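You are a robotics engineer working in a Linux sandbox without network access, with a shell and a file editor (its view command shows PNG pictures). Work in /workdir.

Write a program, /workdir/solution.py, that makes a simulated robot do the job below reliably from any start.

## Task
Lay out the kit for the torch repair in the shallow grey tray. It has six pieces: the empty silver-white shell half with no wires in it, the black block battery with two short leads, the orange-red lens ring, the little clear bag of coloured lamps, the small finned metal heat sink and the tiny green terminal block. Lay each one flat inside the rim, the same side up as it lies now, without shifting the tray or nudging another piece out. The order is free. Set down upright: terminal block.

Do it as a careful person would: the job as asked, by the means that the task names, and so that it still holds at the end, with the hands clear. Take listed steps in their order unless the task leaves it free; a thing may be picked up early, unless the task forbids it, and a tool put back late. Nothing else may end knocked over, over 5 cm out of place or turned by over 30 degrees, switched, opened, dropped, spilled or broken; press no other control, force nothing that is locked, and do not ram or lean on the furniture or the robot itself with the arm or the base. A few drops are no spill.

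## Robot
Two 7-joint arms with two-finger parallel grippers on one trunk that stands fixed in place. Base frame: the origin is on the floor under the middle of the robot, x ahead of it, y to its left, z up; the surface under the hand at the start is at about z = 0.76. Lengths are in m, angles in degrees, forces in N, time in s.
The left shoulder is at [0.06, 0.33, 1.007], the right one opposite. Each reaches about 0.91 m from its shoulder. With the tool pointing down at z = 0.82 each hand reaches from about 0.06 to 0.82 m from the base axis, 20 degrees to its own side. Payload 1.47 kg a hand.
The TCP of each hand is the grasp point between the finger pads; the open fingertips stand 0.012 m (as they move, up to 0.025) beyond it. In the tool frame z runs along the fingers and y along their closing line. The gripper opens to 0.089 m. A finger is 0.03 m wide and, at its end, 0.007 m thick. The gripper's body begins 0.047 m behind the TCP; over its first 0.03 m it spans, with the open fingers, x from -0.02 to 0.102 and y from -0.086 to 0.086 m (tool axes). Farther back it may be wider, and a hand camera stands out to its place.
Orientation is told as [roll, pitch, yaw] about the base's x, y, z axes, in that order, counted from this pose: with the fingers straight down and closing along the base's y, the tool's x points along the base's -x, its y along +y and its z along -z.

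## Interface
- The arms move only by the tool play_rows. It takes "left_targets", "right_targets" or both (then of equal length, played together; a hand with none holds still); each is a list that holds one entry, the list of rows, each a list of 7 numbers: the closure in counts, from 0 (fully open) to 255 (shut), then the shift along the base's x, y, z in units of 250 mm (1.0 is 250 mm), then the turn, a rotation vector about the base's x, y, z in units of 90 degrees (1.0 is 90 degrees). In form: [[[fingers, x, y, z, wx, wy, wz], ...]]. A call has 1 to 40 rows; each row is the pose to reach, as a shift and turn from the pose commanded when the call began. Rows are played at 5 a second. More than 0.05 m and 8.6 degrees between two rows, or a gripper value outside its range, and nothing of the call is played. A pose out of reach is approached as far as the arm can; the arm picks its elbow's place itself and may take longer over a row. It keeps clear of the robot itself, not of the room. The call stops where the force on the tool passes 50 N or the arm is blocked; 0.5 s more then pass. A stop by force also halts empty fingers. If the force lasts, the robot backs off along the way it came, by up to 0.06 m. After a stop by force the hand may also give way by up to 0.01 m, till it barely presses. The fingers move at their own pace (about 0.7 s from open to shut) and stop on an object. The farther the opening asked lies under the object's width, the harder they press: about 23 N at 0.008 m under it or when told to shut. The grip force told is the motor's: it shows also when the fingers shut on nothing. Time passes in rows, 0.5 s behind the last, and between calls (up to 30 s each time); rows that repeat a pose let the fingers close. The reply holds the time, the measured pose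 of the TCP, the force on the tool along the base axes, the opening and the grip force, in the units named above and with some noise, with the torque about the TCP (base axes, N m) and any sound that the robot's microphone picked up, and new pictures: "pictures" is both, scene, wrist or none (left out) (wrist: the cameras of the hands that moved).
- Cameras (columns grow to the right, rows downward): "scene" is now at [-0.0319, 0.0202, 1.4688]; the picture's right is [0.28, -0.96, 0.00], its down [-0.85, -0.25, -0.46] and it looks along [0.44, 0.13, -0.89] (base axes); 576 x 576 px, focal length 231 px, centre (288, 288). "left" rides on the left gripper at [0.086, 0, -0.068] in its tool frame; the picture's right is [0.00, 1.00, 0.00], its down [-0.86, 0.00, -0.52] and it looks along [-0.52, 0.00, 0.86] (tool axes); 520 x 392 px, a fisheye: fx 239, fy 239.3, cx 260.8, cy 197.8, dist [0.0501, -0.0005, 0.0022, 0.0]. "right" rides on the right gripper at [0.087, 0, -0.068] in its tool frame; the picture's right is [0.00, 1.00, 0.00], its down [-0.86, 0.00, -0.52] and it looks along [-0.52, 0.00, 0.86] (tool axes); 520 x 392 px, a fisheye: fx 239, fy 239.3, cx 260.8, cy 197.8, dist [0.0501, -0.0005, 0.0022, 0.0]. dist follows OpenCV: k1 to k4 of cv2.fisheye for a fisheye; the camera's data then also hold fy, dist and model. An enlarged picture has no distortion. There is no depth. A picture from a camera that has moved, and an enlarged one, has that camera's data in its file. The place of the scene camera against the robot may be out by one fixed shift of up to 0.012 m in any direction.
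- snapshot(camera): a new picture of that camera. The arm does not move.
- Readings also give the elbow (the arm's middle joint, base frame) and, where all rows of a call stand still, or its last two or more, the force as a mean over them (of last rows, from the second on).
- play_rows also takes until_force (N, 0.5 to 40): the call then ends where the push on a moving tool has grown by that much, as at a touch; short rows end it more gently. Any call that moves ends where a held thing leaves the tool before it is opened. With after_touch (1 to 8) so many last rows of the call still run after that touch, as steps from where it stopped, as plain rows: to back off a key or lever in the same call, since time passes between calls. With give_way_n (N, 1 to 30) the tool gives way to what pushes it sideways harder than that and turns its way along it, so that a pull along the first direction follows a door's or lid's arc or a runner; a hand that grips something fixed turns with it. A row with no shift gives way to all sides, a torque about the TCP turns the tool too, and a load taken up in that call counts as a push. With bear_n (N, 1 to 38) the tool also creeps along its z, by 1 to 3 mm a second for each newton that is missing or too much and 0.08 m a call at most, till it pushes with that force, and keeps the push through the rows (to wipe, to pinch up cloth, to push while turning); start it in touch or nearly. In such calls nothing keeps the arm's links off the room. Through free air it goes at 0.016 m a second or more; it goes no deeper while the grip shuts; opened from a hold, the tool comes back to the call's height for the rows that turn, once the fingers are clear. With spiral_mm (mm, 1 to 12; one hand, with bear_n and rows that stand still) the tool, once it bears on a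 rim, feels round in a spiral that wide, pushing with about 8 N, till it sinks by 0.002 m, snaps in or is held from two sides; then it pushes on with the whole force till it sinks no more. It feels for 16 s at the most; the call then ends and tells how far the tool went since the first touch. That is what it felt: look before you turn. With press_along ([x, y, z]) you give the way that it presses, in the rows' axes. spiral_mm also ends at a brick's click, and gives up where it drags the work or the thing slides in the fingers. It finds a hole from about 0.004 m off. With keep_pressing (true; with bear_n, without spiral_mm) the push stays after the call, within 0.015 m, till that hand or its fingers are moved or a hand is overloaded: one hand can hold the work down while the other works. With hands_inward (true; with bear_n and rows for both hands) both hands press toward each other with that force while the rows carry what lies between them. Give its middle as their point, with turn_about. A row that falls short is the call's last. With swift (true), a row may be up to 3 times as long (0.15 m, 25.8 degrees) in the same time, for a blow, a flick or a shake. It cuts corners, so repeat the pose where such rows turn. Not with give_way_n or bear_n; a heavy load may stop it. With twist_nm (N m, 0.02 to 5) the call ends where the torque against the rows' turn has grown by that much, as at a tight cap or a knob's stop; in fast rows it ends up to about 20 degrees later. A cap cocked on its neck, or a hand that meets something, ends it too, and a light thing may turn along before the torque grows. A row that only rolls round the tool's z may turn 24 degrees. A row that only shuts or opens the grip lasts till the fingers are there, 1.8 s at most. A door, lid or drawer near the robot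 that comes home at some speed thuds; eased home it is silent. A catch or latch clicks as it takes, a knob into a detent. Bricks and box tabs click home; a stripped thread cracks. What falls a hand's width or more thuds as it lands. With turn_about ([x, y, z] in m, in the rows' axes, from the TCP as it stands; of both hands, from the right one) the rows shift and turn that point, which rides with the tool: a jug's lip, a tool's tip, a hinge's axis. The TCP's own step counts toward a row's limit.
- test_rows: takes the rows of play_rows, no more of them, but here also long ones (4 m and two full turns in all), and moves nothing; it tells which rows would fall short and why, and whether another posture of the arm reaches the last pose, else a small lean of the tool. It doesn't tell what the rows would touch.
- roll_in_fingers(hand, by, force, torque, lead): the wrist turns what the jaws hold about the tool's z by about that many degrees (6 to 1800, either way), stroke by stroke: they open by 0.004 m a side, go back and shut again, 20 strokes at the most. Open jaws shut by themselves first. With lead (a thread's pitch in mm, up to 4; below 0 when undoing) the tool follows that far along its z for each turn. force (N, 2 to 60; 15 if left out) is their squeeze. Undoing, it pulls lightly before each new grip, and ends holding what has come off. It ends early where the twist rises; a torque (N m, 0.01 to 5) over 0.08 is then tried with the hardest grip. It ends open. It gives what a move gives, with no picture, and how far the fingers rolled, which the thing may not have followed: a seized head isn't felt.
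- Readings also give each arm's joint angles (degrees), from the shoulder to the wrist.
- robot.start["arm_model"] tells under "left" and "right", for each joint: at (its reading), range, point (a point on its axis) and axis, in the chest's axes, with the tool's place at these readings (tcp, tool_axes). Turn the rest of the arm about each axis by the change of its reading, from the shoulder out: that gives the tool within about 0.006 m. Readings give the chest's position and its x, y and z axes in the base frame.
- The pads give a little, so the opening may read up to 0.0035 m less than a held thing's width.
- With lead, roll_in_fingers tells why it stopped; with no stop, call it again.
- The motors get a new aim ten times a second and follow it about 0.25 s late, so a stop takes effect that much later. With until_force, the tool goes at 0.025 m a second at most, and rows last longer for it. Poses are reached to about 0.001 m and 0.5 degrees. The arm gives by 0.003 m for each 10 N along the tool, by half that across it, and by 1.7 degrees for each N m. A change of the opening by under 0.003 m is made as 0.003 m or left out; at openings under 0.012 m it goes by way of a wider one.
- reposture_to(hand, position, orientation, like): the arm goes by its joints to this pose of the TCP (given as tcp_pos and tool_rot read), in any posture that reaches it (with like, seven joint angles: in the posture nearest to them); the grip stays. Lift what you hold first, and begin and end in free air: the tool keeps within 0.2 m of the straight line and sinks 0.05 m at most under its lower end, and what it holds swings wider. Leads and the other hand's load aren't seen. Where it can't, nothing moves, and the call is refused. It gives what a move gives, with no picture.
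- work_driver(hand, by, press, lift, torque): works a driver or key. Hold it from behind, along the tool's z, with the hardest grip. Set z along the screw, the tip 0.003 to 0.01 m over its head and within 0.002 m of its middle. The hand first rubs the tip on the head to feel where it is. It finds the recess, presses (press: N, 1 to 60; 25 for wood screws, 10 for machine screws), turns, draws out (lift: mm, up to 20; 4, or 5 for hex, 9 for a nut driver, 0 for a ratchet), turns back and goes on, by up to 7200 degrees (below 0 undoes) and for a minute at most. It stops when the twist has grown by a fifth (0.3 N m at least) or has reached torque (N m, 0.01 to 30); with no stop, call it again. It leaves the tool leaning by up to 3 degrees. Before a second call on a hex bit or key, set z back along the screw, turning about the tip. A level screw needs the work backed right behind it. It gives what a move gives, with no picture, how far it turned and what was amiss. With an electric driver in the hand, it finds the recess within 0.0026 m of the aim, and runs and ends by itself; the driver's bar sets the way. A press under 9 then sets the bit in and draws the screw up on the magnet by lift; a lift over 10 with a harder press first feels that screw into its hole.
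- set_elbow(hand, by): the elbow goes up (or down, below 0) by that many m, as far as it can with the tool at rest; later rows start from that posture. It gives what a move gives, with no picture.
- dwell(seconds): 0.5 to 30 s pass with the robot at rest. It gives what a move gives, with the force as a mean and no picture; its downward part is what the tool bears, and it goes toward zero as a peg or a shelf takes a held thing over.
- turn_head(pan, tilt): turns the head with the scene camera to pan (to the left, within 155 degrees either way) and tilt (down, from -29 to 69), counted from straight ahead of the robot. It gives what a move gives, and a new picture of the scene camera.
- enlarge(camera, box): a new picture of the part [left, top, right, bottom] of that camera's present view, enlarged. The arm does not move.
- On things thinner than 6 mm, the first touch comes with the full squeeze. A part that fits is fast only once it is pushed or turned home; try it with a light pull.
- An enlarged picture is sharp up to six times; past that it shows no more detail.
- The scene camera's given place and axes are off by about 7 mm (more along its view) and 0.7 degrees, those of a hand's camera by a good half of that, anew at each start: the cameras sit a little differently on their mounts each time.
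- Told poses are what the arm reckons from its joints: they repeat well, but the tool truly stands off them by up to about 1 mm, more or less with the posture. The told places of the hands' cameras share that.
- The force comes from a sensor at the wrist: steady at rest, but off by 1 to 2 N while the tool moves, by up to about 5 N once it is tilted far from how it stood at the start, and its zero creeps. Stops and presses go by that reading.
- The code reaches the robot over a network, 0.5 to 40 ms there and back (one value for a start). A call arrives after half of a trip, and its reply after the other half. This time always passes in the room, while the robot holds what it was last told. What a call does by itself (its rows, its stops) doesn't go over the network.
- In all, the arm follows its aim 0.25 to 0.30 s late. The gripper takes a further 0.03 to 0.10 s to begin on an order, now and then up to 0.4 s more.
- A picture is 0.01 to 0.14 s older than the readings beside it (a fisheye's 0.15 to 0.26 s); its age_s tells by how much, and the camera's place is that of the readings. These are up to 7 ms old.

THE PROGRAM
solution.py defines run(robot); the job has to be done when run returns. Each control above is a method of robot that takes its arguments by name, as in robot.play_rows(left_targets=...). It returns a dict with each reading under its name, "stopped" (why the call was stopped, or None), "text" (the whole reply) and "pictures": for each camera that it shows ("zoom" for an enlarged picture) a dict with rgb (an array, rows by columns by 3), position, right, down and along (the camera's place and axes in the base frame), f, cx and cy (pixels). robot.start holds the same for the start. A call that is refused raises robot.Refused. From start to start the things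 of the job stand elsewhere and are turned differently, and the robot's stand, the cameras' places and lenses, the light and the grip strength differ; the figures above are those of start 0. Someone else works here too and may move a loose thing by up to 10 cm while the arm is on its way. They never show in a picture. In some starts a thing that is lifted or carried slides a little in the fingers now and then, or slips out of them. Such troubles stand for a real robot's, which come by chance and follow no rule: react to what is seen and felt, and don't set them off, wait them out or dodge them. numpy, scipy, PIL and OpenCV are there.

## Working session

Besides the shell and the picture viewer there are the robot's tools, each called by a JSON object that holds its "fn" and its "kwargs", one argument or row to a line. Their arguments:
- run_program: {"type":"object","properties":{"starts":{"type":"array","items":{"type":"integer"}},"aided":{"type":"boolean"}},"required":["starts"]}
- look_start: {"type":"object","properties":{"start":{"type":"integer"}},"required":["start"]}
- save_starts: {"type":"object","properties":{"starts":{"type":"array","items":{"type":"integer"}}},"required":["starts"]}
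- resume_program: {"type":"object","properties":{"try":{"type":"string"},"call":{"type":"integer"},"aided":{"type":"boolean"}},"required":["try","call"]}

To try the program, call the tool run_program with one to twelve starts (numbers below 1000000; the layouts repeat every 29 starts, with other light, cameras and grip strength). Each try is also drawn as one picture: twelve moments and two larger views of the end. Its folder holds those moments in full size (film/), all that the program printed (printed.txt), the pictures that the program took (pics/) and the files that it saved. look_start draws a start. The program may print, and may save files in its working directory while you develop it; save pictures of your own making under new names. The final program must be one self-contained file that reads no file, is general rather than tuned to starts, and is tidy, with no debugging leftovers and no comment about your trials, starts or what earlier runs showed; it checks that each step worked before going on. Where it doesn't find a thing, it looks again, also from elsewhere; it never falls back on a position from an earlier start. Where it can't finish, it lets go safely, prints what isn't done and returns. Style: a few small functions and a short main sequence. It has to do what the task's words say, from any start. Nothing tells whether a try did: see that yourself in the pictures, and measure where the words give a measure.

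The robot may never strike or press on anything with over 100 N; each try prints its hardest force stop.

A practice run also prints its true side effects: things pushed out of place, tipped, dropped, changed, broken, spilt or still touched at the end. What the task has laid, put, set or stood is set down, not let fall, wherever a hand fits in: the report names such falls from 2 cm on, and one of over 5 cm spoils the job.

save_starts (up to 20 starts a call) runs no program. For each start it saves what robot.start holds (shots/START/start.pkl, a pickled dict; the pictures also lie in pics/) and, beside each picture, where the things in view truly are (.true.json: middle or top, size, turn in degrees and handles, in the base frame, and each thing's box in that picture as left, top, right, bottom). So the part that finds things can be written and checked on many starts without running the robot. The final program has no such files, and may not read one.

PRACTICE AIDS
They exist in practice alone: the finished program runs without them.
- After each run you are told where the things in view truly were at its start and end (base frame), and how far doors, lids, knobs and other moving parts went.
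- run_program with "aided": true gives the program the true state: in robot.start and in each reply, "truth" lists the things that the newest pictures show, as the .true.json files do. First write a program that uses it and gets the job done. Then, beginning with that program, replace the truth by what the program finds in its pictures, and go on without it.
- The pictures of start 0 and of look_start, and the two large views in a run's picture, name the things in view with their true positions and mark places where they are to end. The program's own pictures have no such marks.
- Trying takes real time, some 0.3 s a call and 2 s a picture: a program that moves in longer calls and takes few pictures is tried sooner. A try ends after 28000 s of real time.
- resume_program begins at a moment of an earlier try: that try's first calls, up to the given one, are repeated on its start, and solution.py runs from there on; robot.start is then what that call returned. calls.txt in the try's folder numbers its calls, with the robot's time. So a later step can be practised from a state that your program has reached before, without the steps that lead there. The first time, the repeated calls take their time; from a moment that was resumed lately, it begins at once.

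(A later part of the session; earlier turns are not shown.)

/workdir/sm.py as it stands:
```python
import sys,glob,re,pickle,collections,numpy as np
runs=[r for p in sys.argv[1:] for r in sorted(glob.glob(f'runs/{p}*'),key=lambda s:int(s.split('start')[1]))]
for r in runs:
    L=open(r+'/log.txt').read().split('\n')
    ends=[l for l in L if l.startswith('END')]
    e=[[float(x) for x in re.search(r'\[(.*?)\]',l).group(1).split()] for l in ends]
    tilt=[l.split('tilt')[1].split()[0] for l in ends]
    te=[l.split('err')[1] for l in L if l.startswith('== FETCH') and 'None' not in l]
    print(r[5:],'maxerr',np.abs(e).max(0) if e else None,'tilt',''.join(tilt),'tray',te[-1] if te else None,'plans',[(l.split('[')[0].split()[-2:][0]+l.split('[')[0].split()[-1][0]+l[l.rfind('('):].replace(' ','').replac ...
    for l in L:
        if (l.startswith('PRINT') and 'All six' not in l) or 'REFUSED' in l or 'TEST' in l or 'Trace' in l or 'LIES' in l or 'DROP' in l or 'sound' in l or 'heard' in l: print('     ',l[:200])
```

{"fn": "run_program", "kwargs": {
  "starts": [211,212,213,214,215,216,217,218,219,220,221],
  "aided": true
}}

```text
start 211: the program ran to its end; ended at 256 s after 202 calls; force stops 0; side effects: none; picture: runs/033_start211/film.png
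truly, at the start (base frame, m): lens ring middle [0.73, 0.037, 0.765], turned -90.0 degrees; parts tray top [0.386, 0.035, 0.764], turned -85.0 degrees; upper torch shell middle [0.334, 0.417, 0.771], turned 67.0 degrees; torch battery middle [0.36, -0.247, 0.77], turned 147.0 degrees; small parts bag middle [0.348, -0.133, 0.766], turned -73.0 degrees; used heat sink middle [0.23, -0.108, 0.766], turned 21.0 degrees; terminal block middle [0.358, -0.32, 0.766], turned -102.0 degrees; block battery middle [0.505, -0.279, 0.768], turned 82.0 degrees; red probe middle [0.562, -0.316, 0.765], turned 90.0 degrees; glass fuse middle [0.506, -0.36, 0.763], turned -75.0 degrees; black probe middle [0.612, -0.316, 0.766], turned 90.0 degrees; circuit board middle [0.605, -0.195, 0.767], turned -84.0 degrees; stylus middle [0.52, -0.101, 0.764], turned 75.0 degrees; black probe lead middle [0.643, -0.416, 0.766]; parts tray middle [0.386, 0.035, 0.772], turned -85.0 degrees; black probe plug middle [0.661, -0.475, 0.797], turned -90.0 degrees
truly, at the end (base frame, m): lens ring middle [0.406, 0.099, 0.769], turned -128.0 degrees; parts tray top [0.387, 0.035, 0.764], turned -85.0 degrees; upper torch shell middle [0.421, 0.006, 0.775], turned -85.0 degrees; torch battery middle [0.368, -0.023, 0.774], turned -85.0 degrees; small parts bag middle [0.347, 0.094, 0.77], turned 5.0 degrees; used heat sink middle [0.367, 0.047, 0.77], turned -85.0 degrees; terminal block middle [0.335, 0.044, 0.77], turned 5.0 degrees; torch tail cap middle [0.57, 0.52, 0.844], turned -90.0 degrees; pocket torch switch middle [0.555, 0.52, 0.802], slid to -0.0 (shut 0.0, open 0.006); pocket torch middle [0.57, 0.52, 0.798], turned -90.0 degrees; red probe lead middle [0.557, -0.498, 0.766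]; cell tester sliding contact middle [0.59, 0.695, 0.79], slid to 0.0 (shut 0.0, open 0.012); sponge middle [0.37, 0.9, 0.776]; cell tester middle [0.61, 0.655, 0.776], turned -90.0 degrees; rechargeable cell middle [0.555, 0.792, 0.771], turned -91.0 degrees; glass fuse middle [0.506, -0.36, 0.763], turned -75.0 degrees
truly, parts that move: cell tester sliding contact slides from 0 (shut) to 12 (open) mm: 0 at the start, 0 to 0 on the way, 0 at the end; pocket torch switch slides from 0 (shut) to 6 (open) mm: -0 at the start, -0 to -0 on the way, -0 at the end; red clip jaw turns from 0 (shut) to 14 (open) degrees: -0 at the start, -0 to -0 on the way, -0 at the end; torch slide switch slides from 0 (shut) to 4 (open) mm: 0 at the start, 0 to 0 on the way, 0 at the end; small black clip jaw turns from 0 (shut) to 14 (open) degrees: -0 at the start, -0 to -0 on the way, -0 at the end; treble knob turns from -135 (shut) to 135 (open) degrees: 50 at the start, 50 to 50 on the way, 50 at the end; bass knob turns from -135 (shut) to 135 (open) degrees: -0 at the start, -0 to -0 on the way, -0 at the end; volume knob turns from 0 (shut) to 270 (open) degrees: 70 at the start, 70 to 70 on the way, 70 at the end
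All six pieces lie in the tray.

start 212: the program ran to its end; ended at 268 s after 215 calls; force stops 0; side effects: none; picture: runs/033_start212/film.png
truly, at the start (base frame, m): lens ring middle [0.73, 0.037, 0.765], turned -90.0 degrees; parts tray top [0.339, 0.061, 0.764], turned 121.0 degrees; upper torch shell middle [0.302, 0.466, 0.771], turned -98.0 degrees; torch battery middle [0.391, -0.221, 0.77], turned 91.0 degrees; small parts bag middle [0.279, -0.287, 0.766], turned 81.0 degrees; used heat sink middle [0.47, -0.122, 0.766], turned -15.0 degrees; terminal block middle [0.263, -0.146, 0.766], turned 81.0 degrees; stylus middle [0.52, -0.101, 0.764], turned 75.0 degrees; block battery middle [0.505, -0.279, 0.768], turned 82.0 degrees; circuit board middle [0.605, -0.195, 0.767], turned -84.0 degrees; red probe middle [0.562, -0.316, 0.765], turned 90.0 degrees; glass fuse middle [0.506, -0.36, 0.763], turned -75.0 degrees; black probe middle [0.612, -0.316, 0.766], turned 90.0 degrees; torch reflector middle [0.611, 0.043, 0.777], turned -58.0 degrees; parts tray middle [0.339, 0.061, 0.772], turned 121.0 degrees; switch cap middle [0.638, 0.034, 0.761], turned -132.0 degrees
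truly, at the end (base frame, m): lens ring middle [0.327, 0.127, 0.769], turned -105.0 degrees; parts tray top [0.339, 0.061, 0.764], turned 121.0 degrees; upper torch shell middle [0.38, 0.049, 0.775], turned 121.0 degrees; torch battery middle [0.325, 0.003, 0.774], turned 122.0 degrees; small parts bag middle [0.279, 0.094, 0.77], turned 32.0 degrees; used heat sink middle [0.316, 0.062, 0.77], turned -58.0 degrees; terminal block middle [0.292, 0.046, 0.77], turned 32.0 degrees; torch tail cap middle [0.57, 0.52, 0.844], turned -90.0 degrees; pocket torch switch middle [0.555, 0.52, 0.802], slid to -0.0 (shut 0.0, open 0.006); pocket torch middle [0.57, 0.52, 0.798], turned -90.0 degrees; red probe lead middle [0.557, -0.498, 0.766]; cell tester sliding contact middle [0.59, 0.695, 0.79], slid to 0.0 (shut 0.0, open 0.012); sponge middle [0.37, 0.9, 0.776]; cell tester middle [0.61, 0.655, 0.776], turned -90.0 degrees; glass fuse middle [0.506, -0.36, 0.763], turned -75.0 degrees; rechargeable cell middle [0.555, 0.792, 0.771], turned -91.0 degrees
truly, parts that move: cell tester sliding contact slides from 0 (shut) to 12 (open) mm: 0 at the start, 0 to 0 on the way, 0 at the end; treble knob turns from -135 (shut) to 135 (open) degrees: 50 at the start, 50 to 50 on the way, 50 at the end; pocket torch switch slides from 0 (shut) to 6 (open) mm: -0 at the start, -0 to -0 on the way, -0 at the end; red clip jaw turns from 0 (shut) to 14 (open) degrees: -0 at the start, -0 to -0 on the way, -0 at the end; volume knob turns from 0 (shut) to 270 (open) degrees: 70 at the start, 70 to 70 on the way, 70 at the end; torch slide switch slides from 0 (shut) to 4 (open) mm: 0 at the start, 0 to 0 on the way, 0 at the end; bass knob turns from -135 (shut) to 135 (open) degrees: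 -0 at the start, -0 to -0 on the way, -0 at the end
Setback with the heat sink: the heat sink is not where it was expected
All six pieces lie in the tray.

start 213: the program ran to its end; ended at 268 s after 217 calls; force stops 0; side effects: none; picture: runs/033_start213/film.png
truly, at the start (base frame, m): lens ring middle [0.78, 0.037, 0.765], turned -90.0 degrees; parts tray top [0.339, 0.033, 0.764], turned 76.0 degrees; upper torch shell middle [0.459, 0.406, 0.771], turned -18.0 degrees; torch battery middle [0.412, -0.152, 0.77], turned -94.0 degrees; small parts bag middle [0.478, -0.303, 0.766], turned -139.0 degrees; used heat sink middle [0.38, -0.259, 0.766], turned 175.0 degrees; terminal block middle [0.374, -0.299, 0.766], turned 115.0 degrees; parts tray middle [0.339, 0.033, 0.772], turned 76.0 degrees; block battery middle [0.555, -0.279, 0.768], turned 82.0 degrees; stylus middle [0.57, -0.101, 0.764], turned 75.0 degrees; red probe middle [0.612, -0.316, 0.765], turned 90.0 degrees; circuit board middle [0.655, -0.195, 0.767], turned -84.0 degrees; black probe middle [0.662, -0.316, 0.766], turned 90.0 degrees; torch reflector middle [0.661, 0.043, 0.777], turned -58.0 degrees; red clip jaw middle [0.68, 0.121, 0.767], turned to -0.0 degrees (shut 0.0, open 14.0); phone middle [0.651, 0.236, 0.764], turned -78.0 degrees
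truly, at the end (base frame, m): lens ring middle [0.301, -0.021, 0.769], turned -155.0 degrees; parts tray top [0.34, 0.033, 0.764], turned 76.0 degrees; upper torch shell middle [0.319, 0.07, 0.775], turned -105.0 degrees; torch battery middle [0.391, 0.059, 0.774], turned -104.0 degrees; small parts bag middle [0.357, -0.038, 0.77], turned -13.0 degrees; used heat sink middle [0.353, 0.016, 0.77], turned 76.0 degrees; terminal block middle [0.385, 0.008, 0.77], turned 166.0 degrees; torch tail cap middle [0.62, 0.52, 0.844], turned -90.0 degrees; pocket torch switch middle [0.605, 0.52, 0.802], slid to -0.0 (shut 0.0, open 0.006); pocket torch middle [0.62, 0.52, 0.798], turned -90.0 degrees; sponge middle [0.42, 0.9, 0.776]; red probe lead middle [0.607, -0.498, 0.766]; cell tester sliding contact middle [0.64, 0.695, 0.79], slid to 0.0 (shut 0.0, open 0.012)
truly, parts that move: red clip jaw turns from 0 (shut) to 14 (open) degrees: -0 at the start, -0 to -0 on the way, -0 at the end; pocket torch switch slides from 0 (shut) to 6 (open) mm: -0 at the start, -0 to -0 on the way, -0 at the end; cell tester sliding contact slides from 0 (shut) to 12 (open) mm: 0 at the start, 0 to 0 on the way, 0 at the end; volume knob turns from 0 (shut) to 270 (open) degrees: 70 at the start, 70 to 70 on the way, 70 at the end; torch slide switch slides from 0 (shut) to 4 (open) mm: 0 at the start, 0 to 0 on the way, 0 at the end; multimeter dial turns from -60 (shut) to 60 (open) degrees: -60 at the start, -60 to -60 on the way, -60 at the end; treble knob turns from -135 (shut) to 135 (open) degrees: 50 at the start, 50 to 50 on the way, 50 at the end; bass knob turns from -135 (shut) to 135 (open) degrees: -0 at the start, -0 to -0 on the way, -0 at the end
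Setback with the heat sink: the heat sink is not where it was expected
All six pieces lie in the tray.

start 214: the program ran to its end; ended at 393 s after 289 calls; force stops 0; side effects: none; picture: runs/033_start214/film.png
truly, at the start (base frame, m): lens ring middle [0.73, -0.013, 0.765], turned -90.0 degrees; parts tray top [0.44, 0.01, 0.764], turned -90.0 degrees; upper torch shell middle [0.281, 0.14, 0.771], turned 72.0 degrees; torch battery middle [0.443, -0.234, 0.77], turned 95.0 degrees; small parts bag middle [0.39, -0.141, 0.766], turned -125.0 degrees; used heat sink middle [0.269, -0.293, 0.766], turned 56.0 degrees; terminal block middle [0.38, -0.407, 0.766], turned 60.0 degrees; block battery middle [0.505, -0.329, 0.768], turned 82.0 degrees; torch tail cap middle [0.57, 0.47, 0.844], turned -90.0 degrees; glass fuse middle [0.506, -0.41, 0.763], turned -75.0 degrees; red probe middle [0.562, -0.366, 0.765], turned 90.0 degrees; pocket torch switch middle [0.555, 0.47, 0.802], slid to -0.0 (shut 0.0, open 0.006); circuit board middle [0.605, -0.245, 0.767], turned -84.0 degrees; stylus middle [0.52, -0.151, 0.764], turned 75.0 degrees; black probe middle [0.612, -0.366, 0.766], turned 90.0 degrees; pocket torch middle [0.57, 0.47, 0.798], turned -90.0 degrees
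truly, at the end (base frame, m): lens ring middle [0.414, -0.053, 0.769], turned -34.0 degrees; parts tray top [0.44, 0.01, 0.764], turned -90.0 degrees; upper torch shell middle [0.407, 0.04, 0.775], turned 90.0 degrees; torch battery middle [0.463, 0.063, 0.774], turned 90.0 degrees; small parts bag middle [0.473, -0.052, 0.77], turned 0.0 degrees; used heat sink middle [0.454, -0.006, 0.77], turned 90.0 degrees; terminal block middle [0.488, -0.004, 0.77], turned 0.0 degrees; torch tail cap middle [0.57, 0.47, 0.844], turned -90.0 degrees; pocket torch switch middle [0.555, 0.47, 0.802], slid to -0.0 (shut 0.0, open 0.006); sponge middle [0.37, 0.85, 0.776]; red probe lead middle [0.557, -0.548, 0.766]; pocket torch middle [0.57, 0.47, 0.798], turned -90.0 degrees; glass fuse middle [0.506, -0.41, 0.763], turned -75.0 degrees; rechargeable cell middle [0.555, 0.742, 0.771], turned -91.0 degrees; cell tester middle [0.61, 0.605, 0.776], turned -90.0 degrees; rechargeable cell middle [0.555, 0.81, 0.771], turned -95.0 degrees
truly, parts that move: pocket torch switch slides from 0 (shut) to 6 (open) mm: -0 at the start, -0 to -0 on the way, -0 at the end; cell tester sliding contact slides from 0 (shut) to 12 (open) mm: 0 at the start, 0 to 0 on the way, 0 at the end; red clip jaw turns from 0 (shut) to 14 (open) degrees: -0 at the start, -0 to -0 on the way, -0 at the end; small black clip jaw turns from 0 (shut) to 14 (open) degrees: -0 at the start, -0 to -0 on the way, -0 at the end; volume knob turns from 0 (shut) to 270 (open) degrees: 70 at the start, 70 to 70 on the way, 70 at the end; phone power button slides from 0 (shut) to 0 (open) mm: -0 at the start, -0 to -0 on the way, -0 at the end; torch slide switch slides from 0 (shut) to 4 (open) mm: 0 at the start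, 0 to 0 on the way, 0 at the end; bass knob turns from -135 (shut) to 135 (open) degrees: -0 at the start, -0 to -0 on the way, -0 at the end
Setback with the heat sink: stopped in row 9 (right hand): the held thing left the tool; the commanded pose is now the measured one
Setback with the battery: stopped in row 4 (right hand): the held thing left the tool; the commanded pose is now the measured one
All six pieces lie in the tray.

start 215: the program ran to its end; ended at 246 s after 202 calls; force stops 0; side effects: none; picture: runs/033_start215/film.png
truly, at the start (base frame, m): lens ring middle [0.73, 0.037, 0.765], turned -90.0 degrees; parts tray top [0.44, 0.06, 0.764], turned -90.0 degrees; upper torch shell middle [0.262, 0.275, 0.771], turned 169.0 degrees; torch battery middle [0.306, -0.024, 0.77], turned 137.0 degrees; small parts bag middle [0.317, 0.083, 0.766], turned -22.0 degrees; used heat sink middle [0.463, -0.119, 0.766], turned -122.0 degrees; terminal block middle [0.402, -0.208, 0.766], turned 7.0 degrees; volume knob middle [0.558, 0.314, 0.771], turned to 70.0 degrees (shut 0.0, open 270.0); bass knob middle [0.554, 0.333, 0.771], turned to -0.0 degrees (shut -135.0, open 135.0); treble knob middle [0.549, 0.352, 0.771], turned to 50.0 degrees (shut -135.0, open 135.0); amplifier middle [0.607, 0.345, 0.77], turned 102.0 degrees; torch tail cap middle [0.57, 0.52, 0.844], turned -90.0 degrees; phone middle [0.601, 0.236, 0.764], turned -78.0 degrees; stylus middle [0.52, -0.101, 0.764], turned 75.0 degrees; amplifier power plug middle [0.663, 0.381, 0.77], turned 102.0 degrees; block battery middle [0.505, -0.279, 0.768], turned 82.0 degrees
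truly, at the end (base frame, m): lens ring middle [0.466, 0.121, 0.769], turned -137.0 degrees; parts tray top [0.44, 0.06, 0.764], turned -90.0 degrees; upper torch shell middle [0.469, 0.031, 0.775], turned 89.0 degrees; torch battery middle [0.398, 0.02, 0.774], turned 90.0 degrees; small parts bag middle [0.408, 0.122, 0.77], turned 0.0 degrees; used heat sink middle [0.424, 0.074, 0.77], turned -90.0 degrees; terminal block middle [0.391, 0.074, 0.77], turned 0.0 degrees; torch tail cap middle [0.57, 0.52, 0.844], turned -90.0 degrees; pocket torch switch middle [0.555, 0.52, 0.802], slid to -0.0 (shut 0.0, open 0.006); pocket torch middle [0.57, 0.52, 0.798], turned -90.0 degrees; red probe lead middle [0.557, -0.498, 0.766]; sponge middle [0.37, 0.9, 0.776]; cell tester middle [0.61, 0.655, 0.776], turned -90.0 degrees; rechargeable cell middle [0.555, 0.792, 0.771], turned -91.0 degrees; glass fuse middle [0.506, -0.36, 0.763], turned -75.0 degrees; screw jar lid middle [0.66, -0.82, 0.979], turned -90.0 degrees
truly, parts that move: volume knob turns from 0 (shut) to 270 (open) degrees: 70 at the start, 70 to 70 on the way, 70 at the end; bass knob turns from -135 (shut) to 135 (open) degrees: -0 at the start, -0 to -0 on the way, -0 at the end; treble knob turns from -135 (shut) to 135 (open) degrees: 50 at the start, 50 to 50 on the way, 50 at the end; pocket torch switch slides from 0 (shut) to 6 (open) mm: -0 at the start, -0 to -0 on the way, -0 at the end; cell tester sliding contact slides from 0 (shut) to 12 (open) mm: 0 at the start, 0 to 0 on the way, 0 at the end; red clip jaw turns from 0 (shut) to 14 (open) degrees: -0 at the start, -0 to -0 on the way, -0 at the end; torch slide switch slides from 0 (shut) to 4 (open) mm: 0 at the start, 0 to 0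 on the way, 0 at the end
All six pieces lie in the tray.

start 216: the program ran to its end; ended at 263 s after 219 calls; force stops 0; side effects: none; picture: runs/033_start216/film.png
truly, at the start (base frame, m): lens ring middle [0.73, 0.037, 0.765], turned -90.0 degrees; parts tray top [0.403, 0.084, 0.764], turned -6.0 degrees; upper torch shell middle [0.287, 0.442, 0.771], turned 11.0 degrees; torch battery middle [0.368, -0.162, 0.77], turned -63.0 degrees; small parts bag middle [0.4, -0.321, 0.766], turned -76.0 degrees; used heat sink middle [0.346, -0.051, 0.766], turned 167.0 degrees; terminal block middle [0.228, -0.224, 0.766], turned 117.0 degrees; red probe middle [0.562, -0.316, 0.765], turned 90.0 degrees; block battery middle [0.505, -0.279, 0.768], turned 82.0 degrees; black probe middle [0.612, -0.316, 0.766], turned 90.0 degrees; circuit board middle [0.605, -0.195, 0.767], turned -84.0 degrees; glass fuse middle [0.506, -0.36, 0.763], turned -75.0 degrees; parts tray middle [0.403, 0.084, 0.772], turned -6.0 degrees; black probe lead middle [0.643, -0.416, 0.766]; black probe plug middle [0.661, -0.475, 0.797], turned -90.0 degrees; stylus middle [0.52, -0.101, 0.764], turned 75.0 degrees
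truly, at the end (base frame, m): lens ring middle [0.343, 0.116, 0.769], turned -95.0 degrees; parts tray top [0.403, 0.084, 0.764], turned -6.0 degrees; upper torch shell middle [0.436, 0.116, 0.775], turned -6.0 degrees; torch battery middle [0.457, 0.057, 0.774], turned -5.0 degrees; small parts bag middle [0.341, 0.058, 0.77], turned -95.0 degrees; used heat sink middle [0.388, 0.069, 0.77], turned 175.0 degrees; terminal block middle [0.385, 0.038, 0.77], turned 85.0 degrees; torch tail cap middle [0.57, 0.52, 0.844], turned -90.0 degrees; pocket torch switch middle [0.555, 0.52, 0.802], slid to -0.0 (shut 0.0, open 0.006); pocket torch middle [0.57, 0.52, 0.798], turned -90.0 degrees; red probe lead middle [0.557, -0.498, 0.766]; cell tester sliding contact middle [0.59, 0.695, 0.79], slid to 0.0 (shut 0.0, open 0.012); sponge middle [0.37, 0.9, 0.776]; cell tester middle [0.61, 0.655, 0.776], turned -90.0 degrees; rechargeable cell middle [0.555, 0.792, 0.771], turned -91.0 degrees; glass fuse middle [0.506, -0.36, 0.763], turned -75.0 degrees
truly, parts that move: pocket torch switch slides from 0 (shut) to 6 (open) mm: -0 at the start, -0 to -0 on the way, -0 at the end; cell tester sliding contact slides from 0 (shut) to 12 (open) mm: 0 at the start, 0 to 0 on the way, 0 at the end; red clip jaw turns from 0 (shut) to 14 (open) degrees: -0 at the start, -0 to -0 on the way, -0 at the end; phone power button slides from 0 (shut) to 0 (open) mm: -0 at the start, -0 to -0 on the way, -0 at the end; torch slide switch slides from 0 (shut) to 4 (open) mm: 0 at the start, 0 to 0 on the way, 0 at the end; volume knob turns from 0 (shut) to 270 (open) degrees: 70 at the start, 70 to 70 on the way, 70 at the end; bass knob turns from -135 (shut) to 135 (open) degrees: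 -0 at the start, -0 to -0 on the way, -0 at the end; treble knob turns from -135 (shut) to 135 (open) degrees: 50 at the start, 50 to 50 on the way, 50 at the end
Setback with the terminal block: the arm fell short
All six pieces lie in the tray.

start 217: the program ran to its end; ended at 270 s after 227 calls; force stops 0; side effects: none; picture: runs/033_start217/film.png
truly, at the start (base frame, m): lens ring middle [0.73, 0.087, 0.765], turned -90.0 degrees; parts tray top [0.289, 0.122, 0.764], turned -85.0 degrees; upper torch shell middle [0.471, 0.424, 0.771], turned -150.0 degrees; torch battery middle [0.384, -0.246, 0.77], turned 14.0 degrees; small parts bag middle [0.276, -0.055, 0.766], turned -93.0 degrees; used heat sink middle [0.261, -0.146, 0.766], turned 87.0 degrees; terminal block middle [0.463, -0.308, 0.766], turned 57.0 degrees; block battery middle [0.505, -0.229, 0.768], turned 82.0 degrees; circuit board middle [0.605, -0.145, 0.767], turned -84.0 degrees; red probe middle [0.562, -0.266, 0.765], turned 90.0 degrees; glass fuse middle [0.506, -0.31, 0.763], turned -75.0 degrees; volume knob middle [0.558, 0.364, 0.771], turned to 70.0 degrees (shut 0.0, open 270.0); black probe middle [0.612, -0.266, 0.766], turned 90.0 degrees; bass knob middle [0.554, 0.383, 0.771], turned to -0.0 degrees (shut -135.0, open 135.0); stylus middle [0.52, -0.051, 0.764], turned 75.0 degrees; treble knob middle [0.549, 0.402, 0.771], turned to 50.0 degrees (shut -135.0, open 135.0)
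truly, at the end (base frame, m): lens ring middle [0.309, 0.185, 0.769], turned -127.0 degrees; parts tray top [0.289, 0.123, 0.764], turned -85.0 degrees; upper torch shell middle [0.32, 0.096, 0.775], turned 94.0 degrees; torch battery middle [0.249, 0.082, 0.774], turned 95.0 degrees; small parts bag middle [0.251, 0.182, 0.77], turned -175.0 degrees; used heat sink middle [0.272, 0.135, 0.77], turned 94.0 degrees; terminal block middle [0.24, 0.133, 0.77], turned 4.0 degrees; torch tail cap middle [0.57, 0.57, 0.844], turned -90.0 degrees; pocket torch switch middle [0.555, 0.57, 0.802], slid to -0.0 (shut 0.0, open 0.006); pocket torch middle [0.57, 0.57, 0.798], turned -90.0 degrees; screw jar lid middle [0.66, -0.77, 0.979], turned -90.0 degrees; red probe lead middle [0.557, -0.448, 0.766]; screw jar middle [0.66, -0.77, 0.939], turned -90.0 degrees; cell tester sliding contact middle [0.59, 0.745, 0.79], slid to 0.0 (shut 0.0, open 0.012); treble knob middle [0.549, 0.402, 0.771], turned to 50.0 degrees (shut -135.0, open 135.0); cell tester middle [0.61, 0.705, 0.776], turned -90.0 degrees
truly, parts that move: volume knob turns from 0 (shut) to 270 (open) degrees: 70 at the start, 70 to 70 on the way, 70 at the end; bass knob turns from -135 (shut) to 135 (open) degrees: -0 at the start, -0 to -0 on the way, -0 at the end; treble knob turns from -135 (shut) to 135 (open) degrees: 50 at the start, 50 to 50 on the way, 50 at the end; pocket torch switch slides from 0 (shut) to 6 (open) mm: -0 at the start, -0 to -0 on the way, -0 at the end; cell tester sliding contact slides from 0 (shut) to 12 (open) mm: 0 at the start, 0 to 0 on the way, 0 at the end; red clip jaw turns from 0 (shut) to 14 (open) degrees: -0 at the start, -0 to -0 on the way, -0 at the end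; phone power button slides from 0 (shut) to 0 (open) mm: -0 at the start, -0 to -0 on the way, -0 at the end; phone volume down button slides from 0 (shut) to 0 (open) mm: -0 at the start, -0 to -0 on the way, -0 at the end
Setback with the lens ring: stopped in row 13 (left hand): the held thing left the tool; the commanded pose is now the measured one
All six pieces lie in the tray.

start 218: the program ran to its end; ended at 258 s after 206 calls; force stops 0; side effects: none; picture: runs/033_start218/film.png
truly, at the start (base frame, m): lens ring middle [0.73, 0.087, 0.765], turned -90.0 degrees; parts tray top [0.44, 0.11, 0.764], turned -90.0 degrees; upper torch shell middle [0.285, 0.188, 0.771], turned 16.0 degrees; torch battery middle [0.474, -0.068, 0.77], turned -90.0 degrees; small parts bag middle [0.411, -0.255, 0.766], turned -179.0 degrees; used heat sink middle [0.271, 0.045, 0.766], turned 132.0 degrees; terminal block middle [0.328, -0.318, 0.766], turned -137.0 degrees; red clip jaw middle [0.63, 0.171, 0.767], turned to -0.0 degrees (shut 0.0, open 14.0); black lamp wire middle [0.639, 0.113, 0.782]; torch reflector middle [0.611, 0.093, 0.777], turned -58.0 degrees; phone middle [0.601, 0.286, 0.764], turned -78.0 degrees; yellow lamp wire middle [0.645, 0.103, 0.779]; red lamp wire middle [0.648, 0.1, 0.781]; parts tray middle [0.44, 0.11, 0.772], turned -90.0 degrees; torch switch board middle [0.67, 0.138, 0.773], turned -146.0 degrees; small black clip jaw middle [0.685, 0.193, 0.767], turned to -0.0 degrees (shut 0.0, open 14.0)
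truly, at the end (base frame, m): lens ring middle [0.416, 0.048, 0.769], turned -147.0 degrees; parts tray top [0.441, 0.11, 0.764], turned -90.0 degrees; upper torch shell middle [0.412, 0.141, 0.775], turned -90.0 degrees; torch battery middle [0.484, 0.15, 0.774], turned -90.0 degrees; small parts bag middle [0.474, 0.046, 0.77], turned 180.0 degrees; used heat sink middle [0.458, 0.096, 0.77], turned 90.0 degrees; terminal block middle [0.488, 0.096, 0.77], turned -180.0 degrees; torch tail cap middle [0.57, 0.57, 0.844], turned -90.0 degrees; pocket torch switch middle [0.555, 0.57, 0.802], slid to -0.0 (shut 0.0, open 0.006); pocket torch middle [0.57, 0.57, 0.798], turned -90.0 degrees; screw jar lid middle [0.66, -0.77, 0.979], turned -90.0 degrees; red probe lead middle [0.557, -0.448, 0.766]; screw jar middle [0.66, -0.77, 0.939], turned -90.0 degrees; cell tester sliding contact middle [0.59, 0.745, 0.79], slid to 0.0 (shut 0.0, open 0.012); treble knob middle [0.549, 0.402, 0.771], turned to 50.0 degrees (shut -135.0, open 135.0); cell tester middle [0.61, 0.705, 0.776], turned -90.0 degrees
truly, parts that move: red clip jaw turns from 0 (shut) to 14 (open) degrees: -0 at the start, -0 to -0 on the way, -0 at the end; small black clip jaw turns from 0 (shut) to 14 (open) degrees: -0 at the start, -0 to -0 on the way, -0 at the end; pocket torch switch slides from 0 (shut) to 6 (open) mm: -0 at the start, -0 to -0 on the way, -0 at the end; cell tester sliding contact slides from 0 (shut) to 12 (open) mm: 0 at the start, 0 to 0 on the way, 0 at the end; treble knob turns from -135 (shut) to 135 (open) degrees: 50 at the start, 50 to 50 on the way, 50 at the end; volume knob turns from 0 (shut) to 270 (open) degrees: 70 at the start, 70 to 70 on the way, 70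 at the end; torch slide switch slides from 0 (shut) to 4 (open) mm: 0 at the start, 0 to 0 on the way, 0 at the end; bass knob turns from -135 (shut) to 135 (open) degrees: -0 at the start, -0 to -0 on the way, -0 at the end
All six pieces lie in the tray.

start 219: the program ran to its end; ended at 243 s after 203 calls; force stops 0; side effects: none; picture: runs/033_start219/film.png
truly, at the start (base frame, m): lens ring middle [0.73, -0.013, 0.765], turned -90.0 degrees; parts tray top [0.333, 0.022, 0.764], turned 4.0 degrees; upper torch shell middle [0.451, 0.273, 0.771], turned 118.0 degrees; torch battery middle [0.338, -0.324, 0.77], turned 150.0 degrees; small parts bag middle [0.348, -0.143, 0.766], turned -127.0 degrees; used heat sink middle [0.297, -0.406, 0.766], turned -55.0 degrees; terminal block middle [0.406, -0.237, 0.766], turned -8.0 degrees; block battery middle [0.505, -0.329, 0.768], turned 82.0 degrees; glass fuse middle [0.506, -0.41, 0.763], turned -75.0 degrees; stylus middle [0.52, -0.151, 0.764], turned 75.0 degrees; red probe middle [0.562, -0.366, 0.765], turned 90.0 degrees; circuit board middle [0.605, -0.245, 0.767], turned -84.0 degrees; parts tray middle [0.333, 0.022, 0.772], turned 4.0 degrees; volume knob middle [0.558, 0.264, 0.771], turned to 70.0 degrees (shut 0.0, open 270.0); phone middle [0.601, 0.186, 0.764], turned -78.0 degrees; bass knob middle [0.554, 0.283, 0.771], turned to -0.0 degrees (shut -135.0, open 135.0)
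truly, at the end (base frame, m): lens ring middle [0.397, 0.0, 0.769], turned -99.0 degrees; parts tray top [0.333, 0.022, 0.764], turned 4.0 degrees; upper torch shell middle [0.304, -0.013, 0.775], turned -176.0 degrees; torch battery middle [0.275, 0.041, 0.774], turned -176.0 degrees; small parts bag middle [0.392, 0.058, 0.77], turned -86.0 degrees; used heat sink middle [0.344, 0.039, 0.77], turned 4.0 degrees; terminal block middle [0.343, 0.071, 0.77], turned 94.0 degrees; torch tail cap middle [0.57, 0.47, 0.844], turned -90.0 degrees; pocket torch switch middle [0.555, 0.47, 0.802], slid to -0.0 (shut 0.0, open 0.006); sponge middle [0.37, 0.85, 0.776]; red probe lead middle [0.557, -0.548, 0.766]; cell tester sliding contact middle [0.59, 0.645, 0.79], slid to 0.0 (shut 0.0, open 0.012); glass fuse middle [0.506, -0.41, 0.763], turned -75.0 degrees; pocket torch middle [0.57, 0.47, 0.798], turned -90.0 degrees; rechargeable cell middle [0.555, 0.742, 0.771], turned -91.0 degrees; cell tester middle [0.61, 0.605, 0.776], turned -90.0 degrees
truly, parts that move: volume knob turns from 0 (shut) to 270 (open) degrees: 70 at the start, 70 to 70 on the way, 70 at the end; bass knob turns from -135 (shut) to 135 (open) degrees: -0 at the start, -0 to -0 on the way, -0 at the end; pocket torch switch slides from 0 (shut) to 6 (open) mm: -0 at the start, -0 to -0 on the way, -0 at the end; cell tester sliding contact slides from 0 (shut) to 12 (open) mm: 0 at the start, 0 to 0 on the way, 0 at the end; red clip jaw turns from 0 (shut) to 14 (open) degrees: -0 at the start, -0 to -0 on the way, -0 at the end; torch slide switch slides from 0 (shut) to 4 (open) mm: 0 at the start, 0 to 0 on the way, 0 at the end; treble knob turns from -135 (shut) to 135 (open) degrees: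 50 at the start, 50 to 50 on the way, 50 at the end
All six pieces lie in the tray.

start 220: the program ran to its end; ended at 247 s after 201 calls; force stops 0; side effects: none; picture: runs/033_start220/film.png
truly, at the start (base frame, m): lens ring middle [0.73, 0.037, 0.765], turned -90.0 degrees; parts tray top [0.354, 0.108, 0.764], turned -27.0 degrees; upper torch shell middle [0.433, 0.311, 0.771], turned -91.0 degrees; torch battery middle [0.377, -0.167, 0.77], turned 45.0 degrees; small parts bag middle [0.332, -0.319, 0.766], turned -127.0 degrees; used heat sink middle [0.416, -0.098, 0.766], turned 22.0 degrees; terminal block middle [0.443, -0.244, 0.766], turned -19.0 degrees; stylus middle [0.52, -0.101, 0.764], turned 75.0 degrees; block battery middle [0.505, -0.279, 0.768], turned 82.0 degrees; circuit board middle [0.605, -0.195, 0.767], turned -84.0 degrees; parts tray middle [0.354, 0.108, 0.772], turned -27.0 degrees; red probe middle [0.562, -0.316, 0.765], turned 90.0 degrees; volume knob middle [0.558, 0.314, 0.771], turned to 70.0 degrees (shut 0.0, open 270.0); glass fuse middle [0.506, -0.36, 0.763], turned -75.0 degrees; bass knob middle [0.554, 0.333, 0.771], turned to -0.0 degrees (shut -135.0, open 135.0); phone middle [0.601, 0.236, 0.764], turned -78.0 degrees
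truly, at the end (base frame, m): lens ring middle [0.31, 0.161, 0.769], turned 21.0 degrees; parts tray top [0.354, 0.108, 0.764], turned -27.0 degrees; upper torch shell middle [0.395, 0.121, 0.775], turned 152.0 degrees; torch battery middle [0.372, 0.054, 0.774], turned 153.0 degrees; small parts bag middle [0.282, 0.11, 0.77], turned -117.0 degrees; used heat sink middle [0.336, 0.103, 0.77], turned -27.0 degrees; terminal block middle [0.319, 0.072, 0.77], turned 63.0 degrees; torch tail cap middle [0.57, 0.52, 0.844], turned -90.0 degrees; pocket torch switch middle [0.555, 0.52, 0.802], slid to -0.0 (shut 0.0, open 0.006); pocket torch middle [0.57, 0.52, 0.798], turned -90.0 degrees; red probe lead middle [0.557, -0.498, 0.766]; cell tester sliding contact middle [0.59, 0.695, 0.79], slid to 0.0 (shut 0.0, open 0.012); sponge middle [0.37, 0.9, 0.776]; cell tester middle [0.61, 0.655, 0.776], turned -90.0 degrees; rechargeable cell middle [0.555, 0.792, 0.771], turned -91.0 degrees; glass fuse middle [0.506, -0.36, 0.763], turned -75.0 degrees
truly, parts that move: volume knob turns from 0 (shut) to 270 (open) degrees: 70 at the start, 70 to 70 on the way, 70 at the end; bass knob turns from -135 (shut) to 135 (open) degrees: -0 at the start, -0 to -0 on the way, -0 at the end; pocket torch switch slides from 0 (shut) to 6 (open) mm: -0 at the start, -0 to -0 on the way, -0 at the end; cell tester sliding contact slides from 0 (shut) to 12 (open) mm: 0 at the start, 0 to 0 on the way, 0 at the end; red clip jaw turns from 0 (shut) to 14 (open) degrees: -0 at the start, -0 to -0 on the way, -0 at the end; treble knob turns from -135 (shut) to 135 (open) degrees: 50 at the start, 50 to 50 on the way, 50 at the end; phone power button slides from 0 (shut) to 0 (open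) mm: -0 at the start, -0 to -0 on the way, -0 at the end; torch slide switch slides from 0 (shut) to 4 (open) mm: 0 at the start, 0 to 0 on the way, 0 at the end
All six pieces lie in the tray.

start 221: the program ran to its end; ended at 255 s after 206 calls; force stops 0; side effects: none; picture: runs/033_start221/film.png
truly, at the start (base frame, m): lens ring middle [0.78, 0.037, 0.765], turned -90.0 degrees; parts tray top [0.317, 0.106, 0.764], turned -91.0 degrees; upper torch shell middle [0.433, 0.384, 0.771], turned 50.0 degrees; torch battery middle [0.346, -0.036, 0.77], turned -7.0 degrees; small parts bag middle [0.48, -0.121, 0.766], turned 38.0 degrees; used heat sink middle [0.395, -0.165, 0.766], turned -174.0 degrees; terminal block middle [0.464, -0.295, 0.766], turned 65.0 degrees; block battery middle [0.555, -0.279, 0.768], turned 82.0 degrees; stylus middle [0.57, -0.101, 0.764], turned 75.0 degrees; glass fuse middle [0.556, -0.36, 0.763], turned -75.0 degrees; red probe middle [0.612, -0.316, 0.765], turned 90.0 degrees; circuit board middle [0.655, -0.195, 0.767], turned -84.0 degrees; parts tray middle [0.317, 0.106, 0.772], turned -91.0 degrees; black probe middle [0.662, -0.316, 0.766], turned 90.0 degrees; volume knob middle [0.608, 0.314, 0.771], turned to 70.0 degrees (shut 0.0, open 270.0); bass knob middle [0.604, 0.333, 0.771], turned to -0.0 degrees (shut -135.0, open 135.0)
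truly, at the end (base frame, m): lens ring middle [0.29, 0.041, 0.769], turned -139.0 degrees; parts tray top [0.317, 0.106, 0.764], turned -91.0 degrees; upper torch shell middle [0.288, 0.137, 0.775], turned -92.0 degrees; torch battery middle [0.36, 0.142, 0.774], turned -92.0 degrees; small parts bag middle [0.348, 0.044, 0.77], turned -2.0 degrees; used heat sink middle [0.333, 0.092, 0.77], turned -92.0 degrees; terminal block middle [0.365, 0.091, 0.77], turned -2.0 degrees; torch tail cap middle [0.62, 0.52, 0.844], turned -90.0 degrees; pocket torch switch middle [0.605, 0.52, 0.802], slid to -0.0 (shut 0.0, open 0.006); pocket torch middle [0.62, 0.52, 0.798], turned -90.0 degrees; sponge middle [0.42, 0.9, 0.776]; red probe lead middle [0.607, -0.498, 0.766]; cell tester sliding contact middle [0.64, 0.695, 0.79], slid to 0.0 (shut 0.0, open 0.012)
truly, parts that move: volume knob turns from 0 (shut) to 270 (open) degrees: 70 at the start, 70 to 70 on the way, 70 at the end; bass knob turns from -135 (shut) to 135 (open) degrees: -0 at the start, -0 to -0 on the way, -0 at the end; cell tester sliding contact slides from 0 (shut) to 12 (open) mm: 0 at the start, 0 to 0 on the way, 0 at the end; pocket torch switch slides from 0 (shut) to 6 (open) mm: -0 at the start, -0 to -0 on the way, -0 at the end; red clip jaw turns from 0 (shut) to 14 (open) degrees: -0 at the start, -0 to -0 on the way, -0 at the end; treble knob turns from -135 (shut) to 135 (open) degrees: 50 at the start, 50 to 50 on the way, 50 at the end; phone power button slides from 0 (shut) to 0 (open) mm: -0 at the start, -0 to -0 on the way, -0 at the end; torch slide switch slides from 0 (shut) to 4 (open) mm: 0 at the start, 0 to 0 on the way, 0 at the end
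All six pieces lie in the tray.
```

```bash
cd /workdir && python3 sm.py 033 | cut -c1-200
```

```text
033_start211 maxerr [1.9 2.  0. ] tilt 000000 tray  [-0.4 -0.2  0.1] plans ['34r', '37r', '35r', '36r', '52l(20,0)', '40l']
033_start212 maxerr [3.3 2.2 1. ] tilt 000000 tray  [-0.2 -0.9  0.8] plans ['39r', '35l', '31r', '31r', '52l', '49l(20,0)', '37l']
      PRINT Setback with the heat sink: the heat sink is not where it was expected
033_start213 maxerr [2.8 0.7 1. ] tilt 000000 tray  [ 0.7  0.6 -0. ] plans ['34r', '35r', '33r', '35r', '38r', '61l(30,0)', '36l']
      PRINT Setback with the heat sink: the heat sink is not where it was expected
033_start214 maxerr [2. 3. 0.] tilt 000000 tray  [ 0.  -0.4 -0.1] plans ['40r(-10,0)', '34r', '44r', '40r', '40r', '36r', '53r(20,0)', '28l']
      PRINT Setback with the heat sink: stopped in row 9 (right hand): the held thing left the tool; the commanded pose is now the measured one
         LIES pic29 heat sink 3 fit 0.30 [20 22 13] up truth 0 [0.76, 0.773] spot off [14. 77.] err [13. 84.] yaw 324.0 96.0
         LIES pic35 heat sink 3 fit 0.88 [20 22 13] up truth 0 [0.76, 0.773] spot off [-0.  1.] err [1. 2.] yaw 6.0 96.0
      PRINT Setback with the battery: stopped in row 4 (right hand): the held thing left the tool; the commanded pose is now the measured one
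033_start215 maxerr [2. 1. 1.] tilt 000000 tray  [ 0.5  0.2 -0.1] plans ['36r', '37r', '32r', '26l', '52l(20,0)', '41l(-10,0)']
033_start216 maxerr [3.1 2.3 1. ] tilt 000000 tray  [-0.2  1.1  0.7] plans ['31l', '52l(0,6)', '50r(5,-6)', '35r', '40r', '50l(20,0)', '34l']
      PRINT Setback with the terminal block: the arm fell short
033_start217 maxerr [3.  1.1 1. ] tilt 000000 tray  [-0.5 -0.3 -0.3] plans ['33r', '48r', '35r', '33l', '49l(15,0)', '29l', '37l']
      PRINT Setback with the lens ring: stopped in row 13 (left hand): the held thing left the tool; the commanded pose is now the measured one
033_start218 maxerr [2. 2. 0.] tilt 000000 tray  [ 0.4  0.5 -0.1] plans ['34l', '44r', '38l', '38r', '51l(15,0)', '29l']
033_start219 maxerr [1.8 1.4 0. ] tilt 000000 tray  [-0.7 -1.1 -0.4] plans ['36r', '38r', '34r', '33r', '53r(20,0)', '40l']
033_start220 maxerr [3.1 4.4 1. ] tilt 000000 tray  [ 0.7  1.3 -0.2] plans ['37l', '38r', '37r', '38r', '66r(25,0)', '33l']
033_start221 maxerr [2.5 0.9 1. ] tilt 000000 tray  [-0.7  0.2 -1.1] plans ['37r', '46r', '36l', '38r', '58l(30,0)', '33l']
```

```bash
cd /workdir && grep -B10 -A7 "fell short" runs/033_start216/log.txt | cut -c1-165
```

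```text
   LOC pic23 tray 0.025 need 0.57 [('0.79', [-1.2, -1.8, 0.3])] 0.2s
   LOC pic23 heat sink 0.025 need 0.22 [('0.61', [-0.3, 0.1, -2.1]), ('0.41', [0.4, 9.8, -6.0]), ('0.32', [-0.5, -9.6, 1.7])] 0.2s
== FETCH terminal block tray [  0.4028   0.0851 354.6726] err [-0.2  1.1  0.7]
53 repo l 0  [0.3008, 0.5971, 1.0499] [-0.2, -0.1, 149.9] 0.0888 0.1 [0.1, -0.1, 0.1] [-45, -23, -2, 126, -1, 77, -77] 72.5 
54 repo r 0  [0.237, -0.2204, 0.952] [-0.2, 0.1, -148.4] 0.0888 0.0 [0.0, 0.0, -0.1] [31, -58, 0, 162, 0, 76, 0] 74.8 
   LOC pic25 terminal block 0.115 need 0.42 [('0.77', [-0.7, 3.0, 8.0]), ('0.48', [-4.6, 4.1, -7.0]), ('0.47', [3.5, 2.5, 5.5])] 0.1s
58 repo r 0  [0.3009, -0.5981, 1.0501] [-0.1, 0.1, -149.8] 0.0888 0.1 [-0.1, 0.0, -0.2] [-45, -23, -2, 126, -1, 77, -77] 78.3 
59 repo l 0  [0.2429, -0.2139, 0.9568] [6.1, 0.1, 125.2] 0.0888 0.0 [-0.1, -0.1, -0.2] [69, 19, 0, 94, 6, 65, 12] 82.1 
   PLAN terminal block 52 left [  0.226  -0.226 125.   ] [  0.384   0.038 444.673] (0, 6)
61 play l 5  [0.2387, -0.2172, 0.933] [6.1, 0.0, 125.2] 0.0888 0.1 [0.3, 0.0, -0.2] [70, 20, 0, 96, 7, 62, 12] 83.6 
PRINT Setback with the terminal block: the arm fell short
== FETCH terminal block tray [  0.4028   0.0851 354.6726] err [-0.2  1.1  0.7]
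62 repo l 0  [0.3018, 0.597, 1.0501] [0.1, 0.0, 150.1] 0.0888 0.0 [0.3, -0.4, 0.0] [-45, -23, -2, 126, -1, 77, -77] 87.3 
63 repo r 0  [0.2248, -0.2259, 0.9516] [-0.1, 0.0, -28.0] 0.0888 0.1 [0.1, 0.0, 0.0] [34, -61, -1, 163, -1, 78, -119] 89.6 
   LOC pic27 terminal block 0.115 need 0.42 [('0.50', [-1.4, -2.0, 8.0]), ('0.33', [-5.4, -0.9, -7.0]), ('0.31', [2.8, -2.5, -4.5])] 0.1s
67 repo r 0  [0.2545, -0.2238, 0.9575] [-6.0, 5.1, -55.0] 0.0888 0.0 [-0.1, 0.5, -0.1] [44, -48, -16, 155, -7, 78, -90] 92.1 
   PLAN terminal block 50 right [  0.23   -0.224 305.   ] [  0.384   0.038 624.673] (5, -6)
69 play r 5  [0.2302, -0.2226, 0.8257] [-6.2, 5.1, -54.9] 0.0888 0.0 [-0.1, 0.0, -0.2] [43, -40, -19, 174, -10, 52, -90] 93.6 
```

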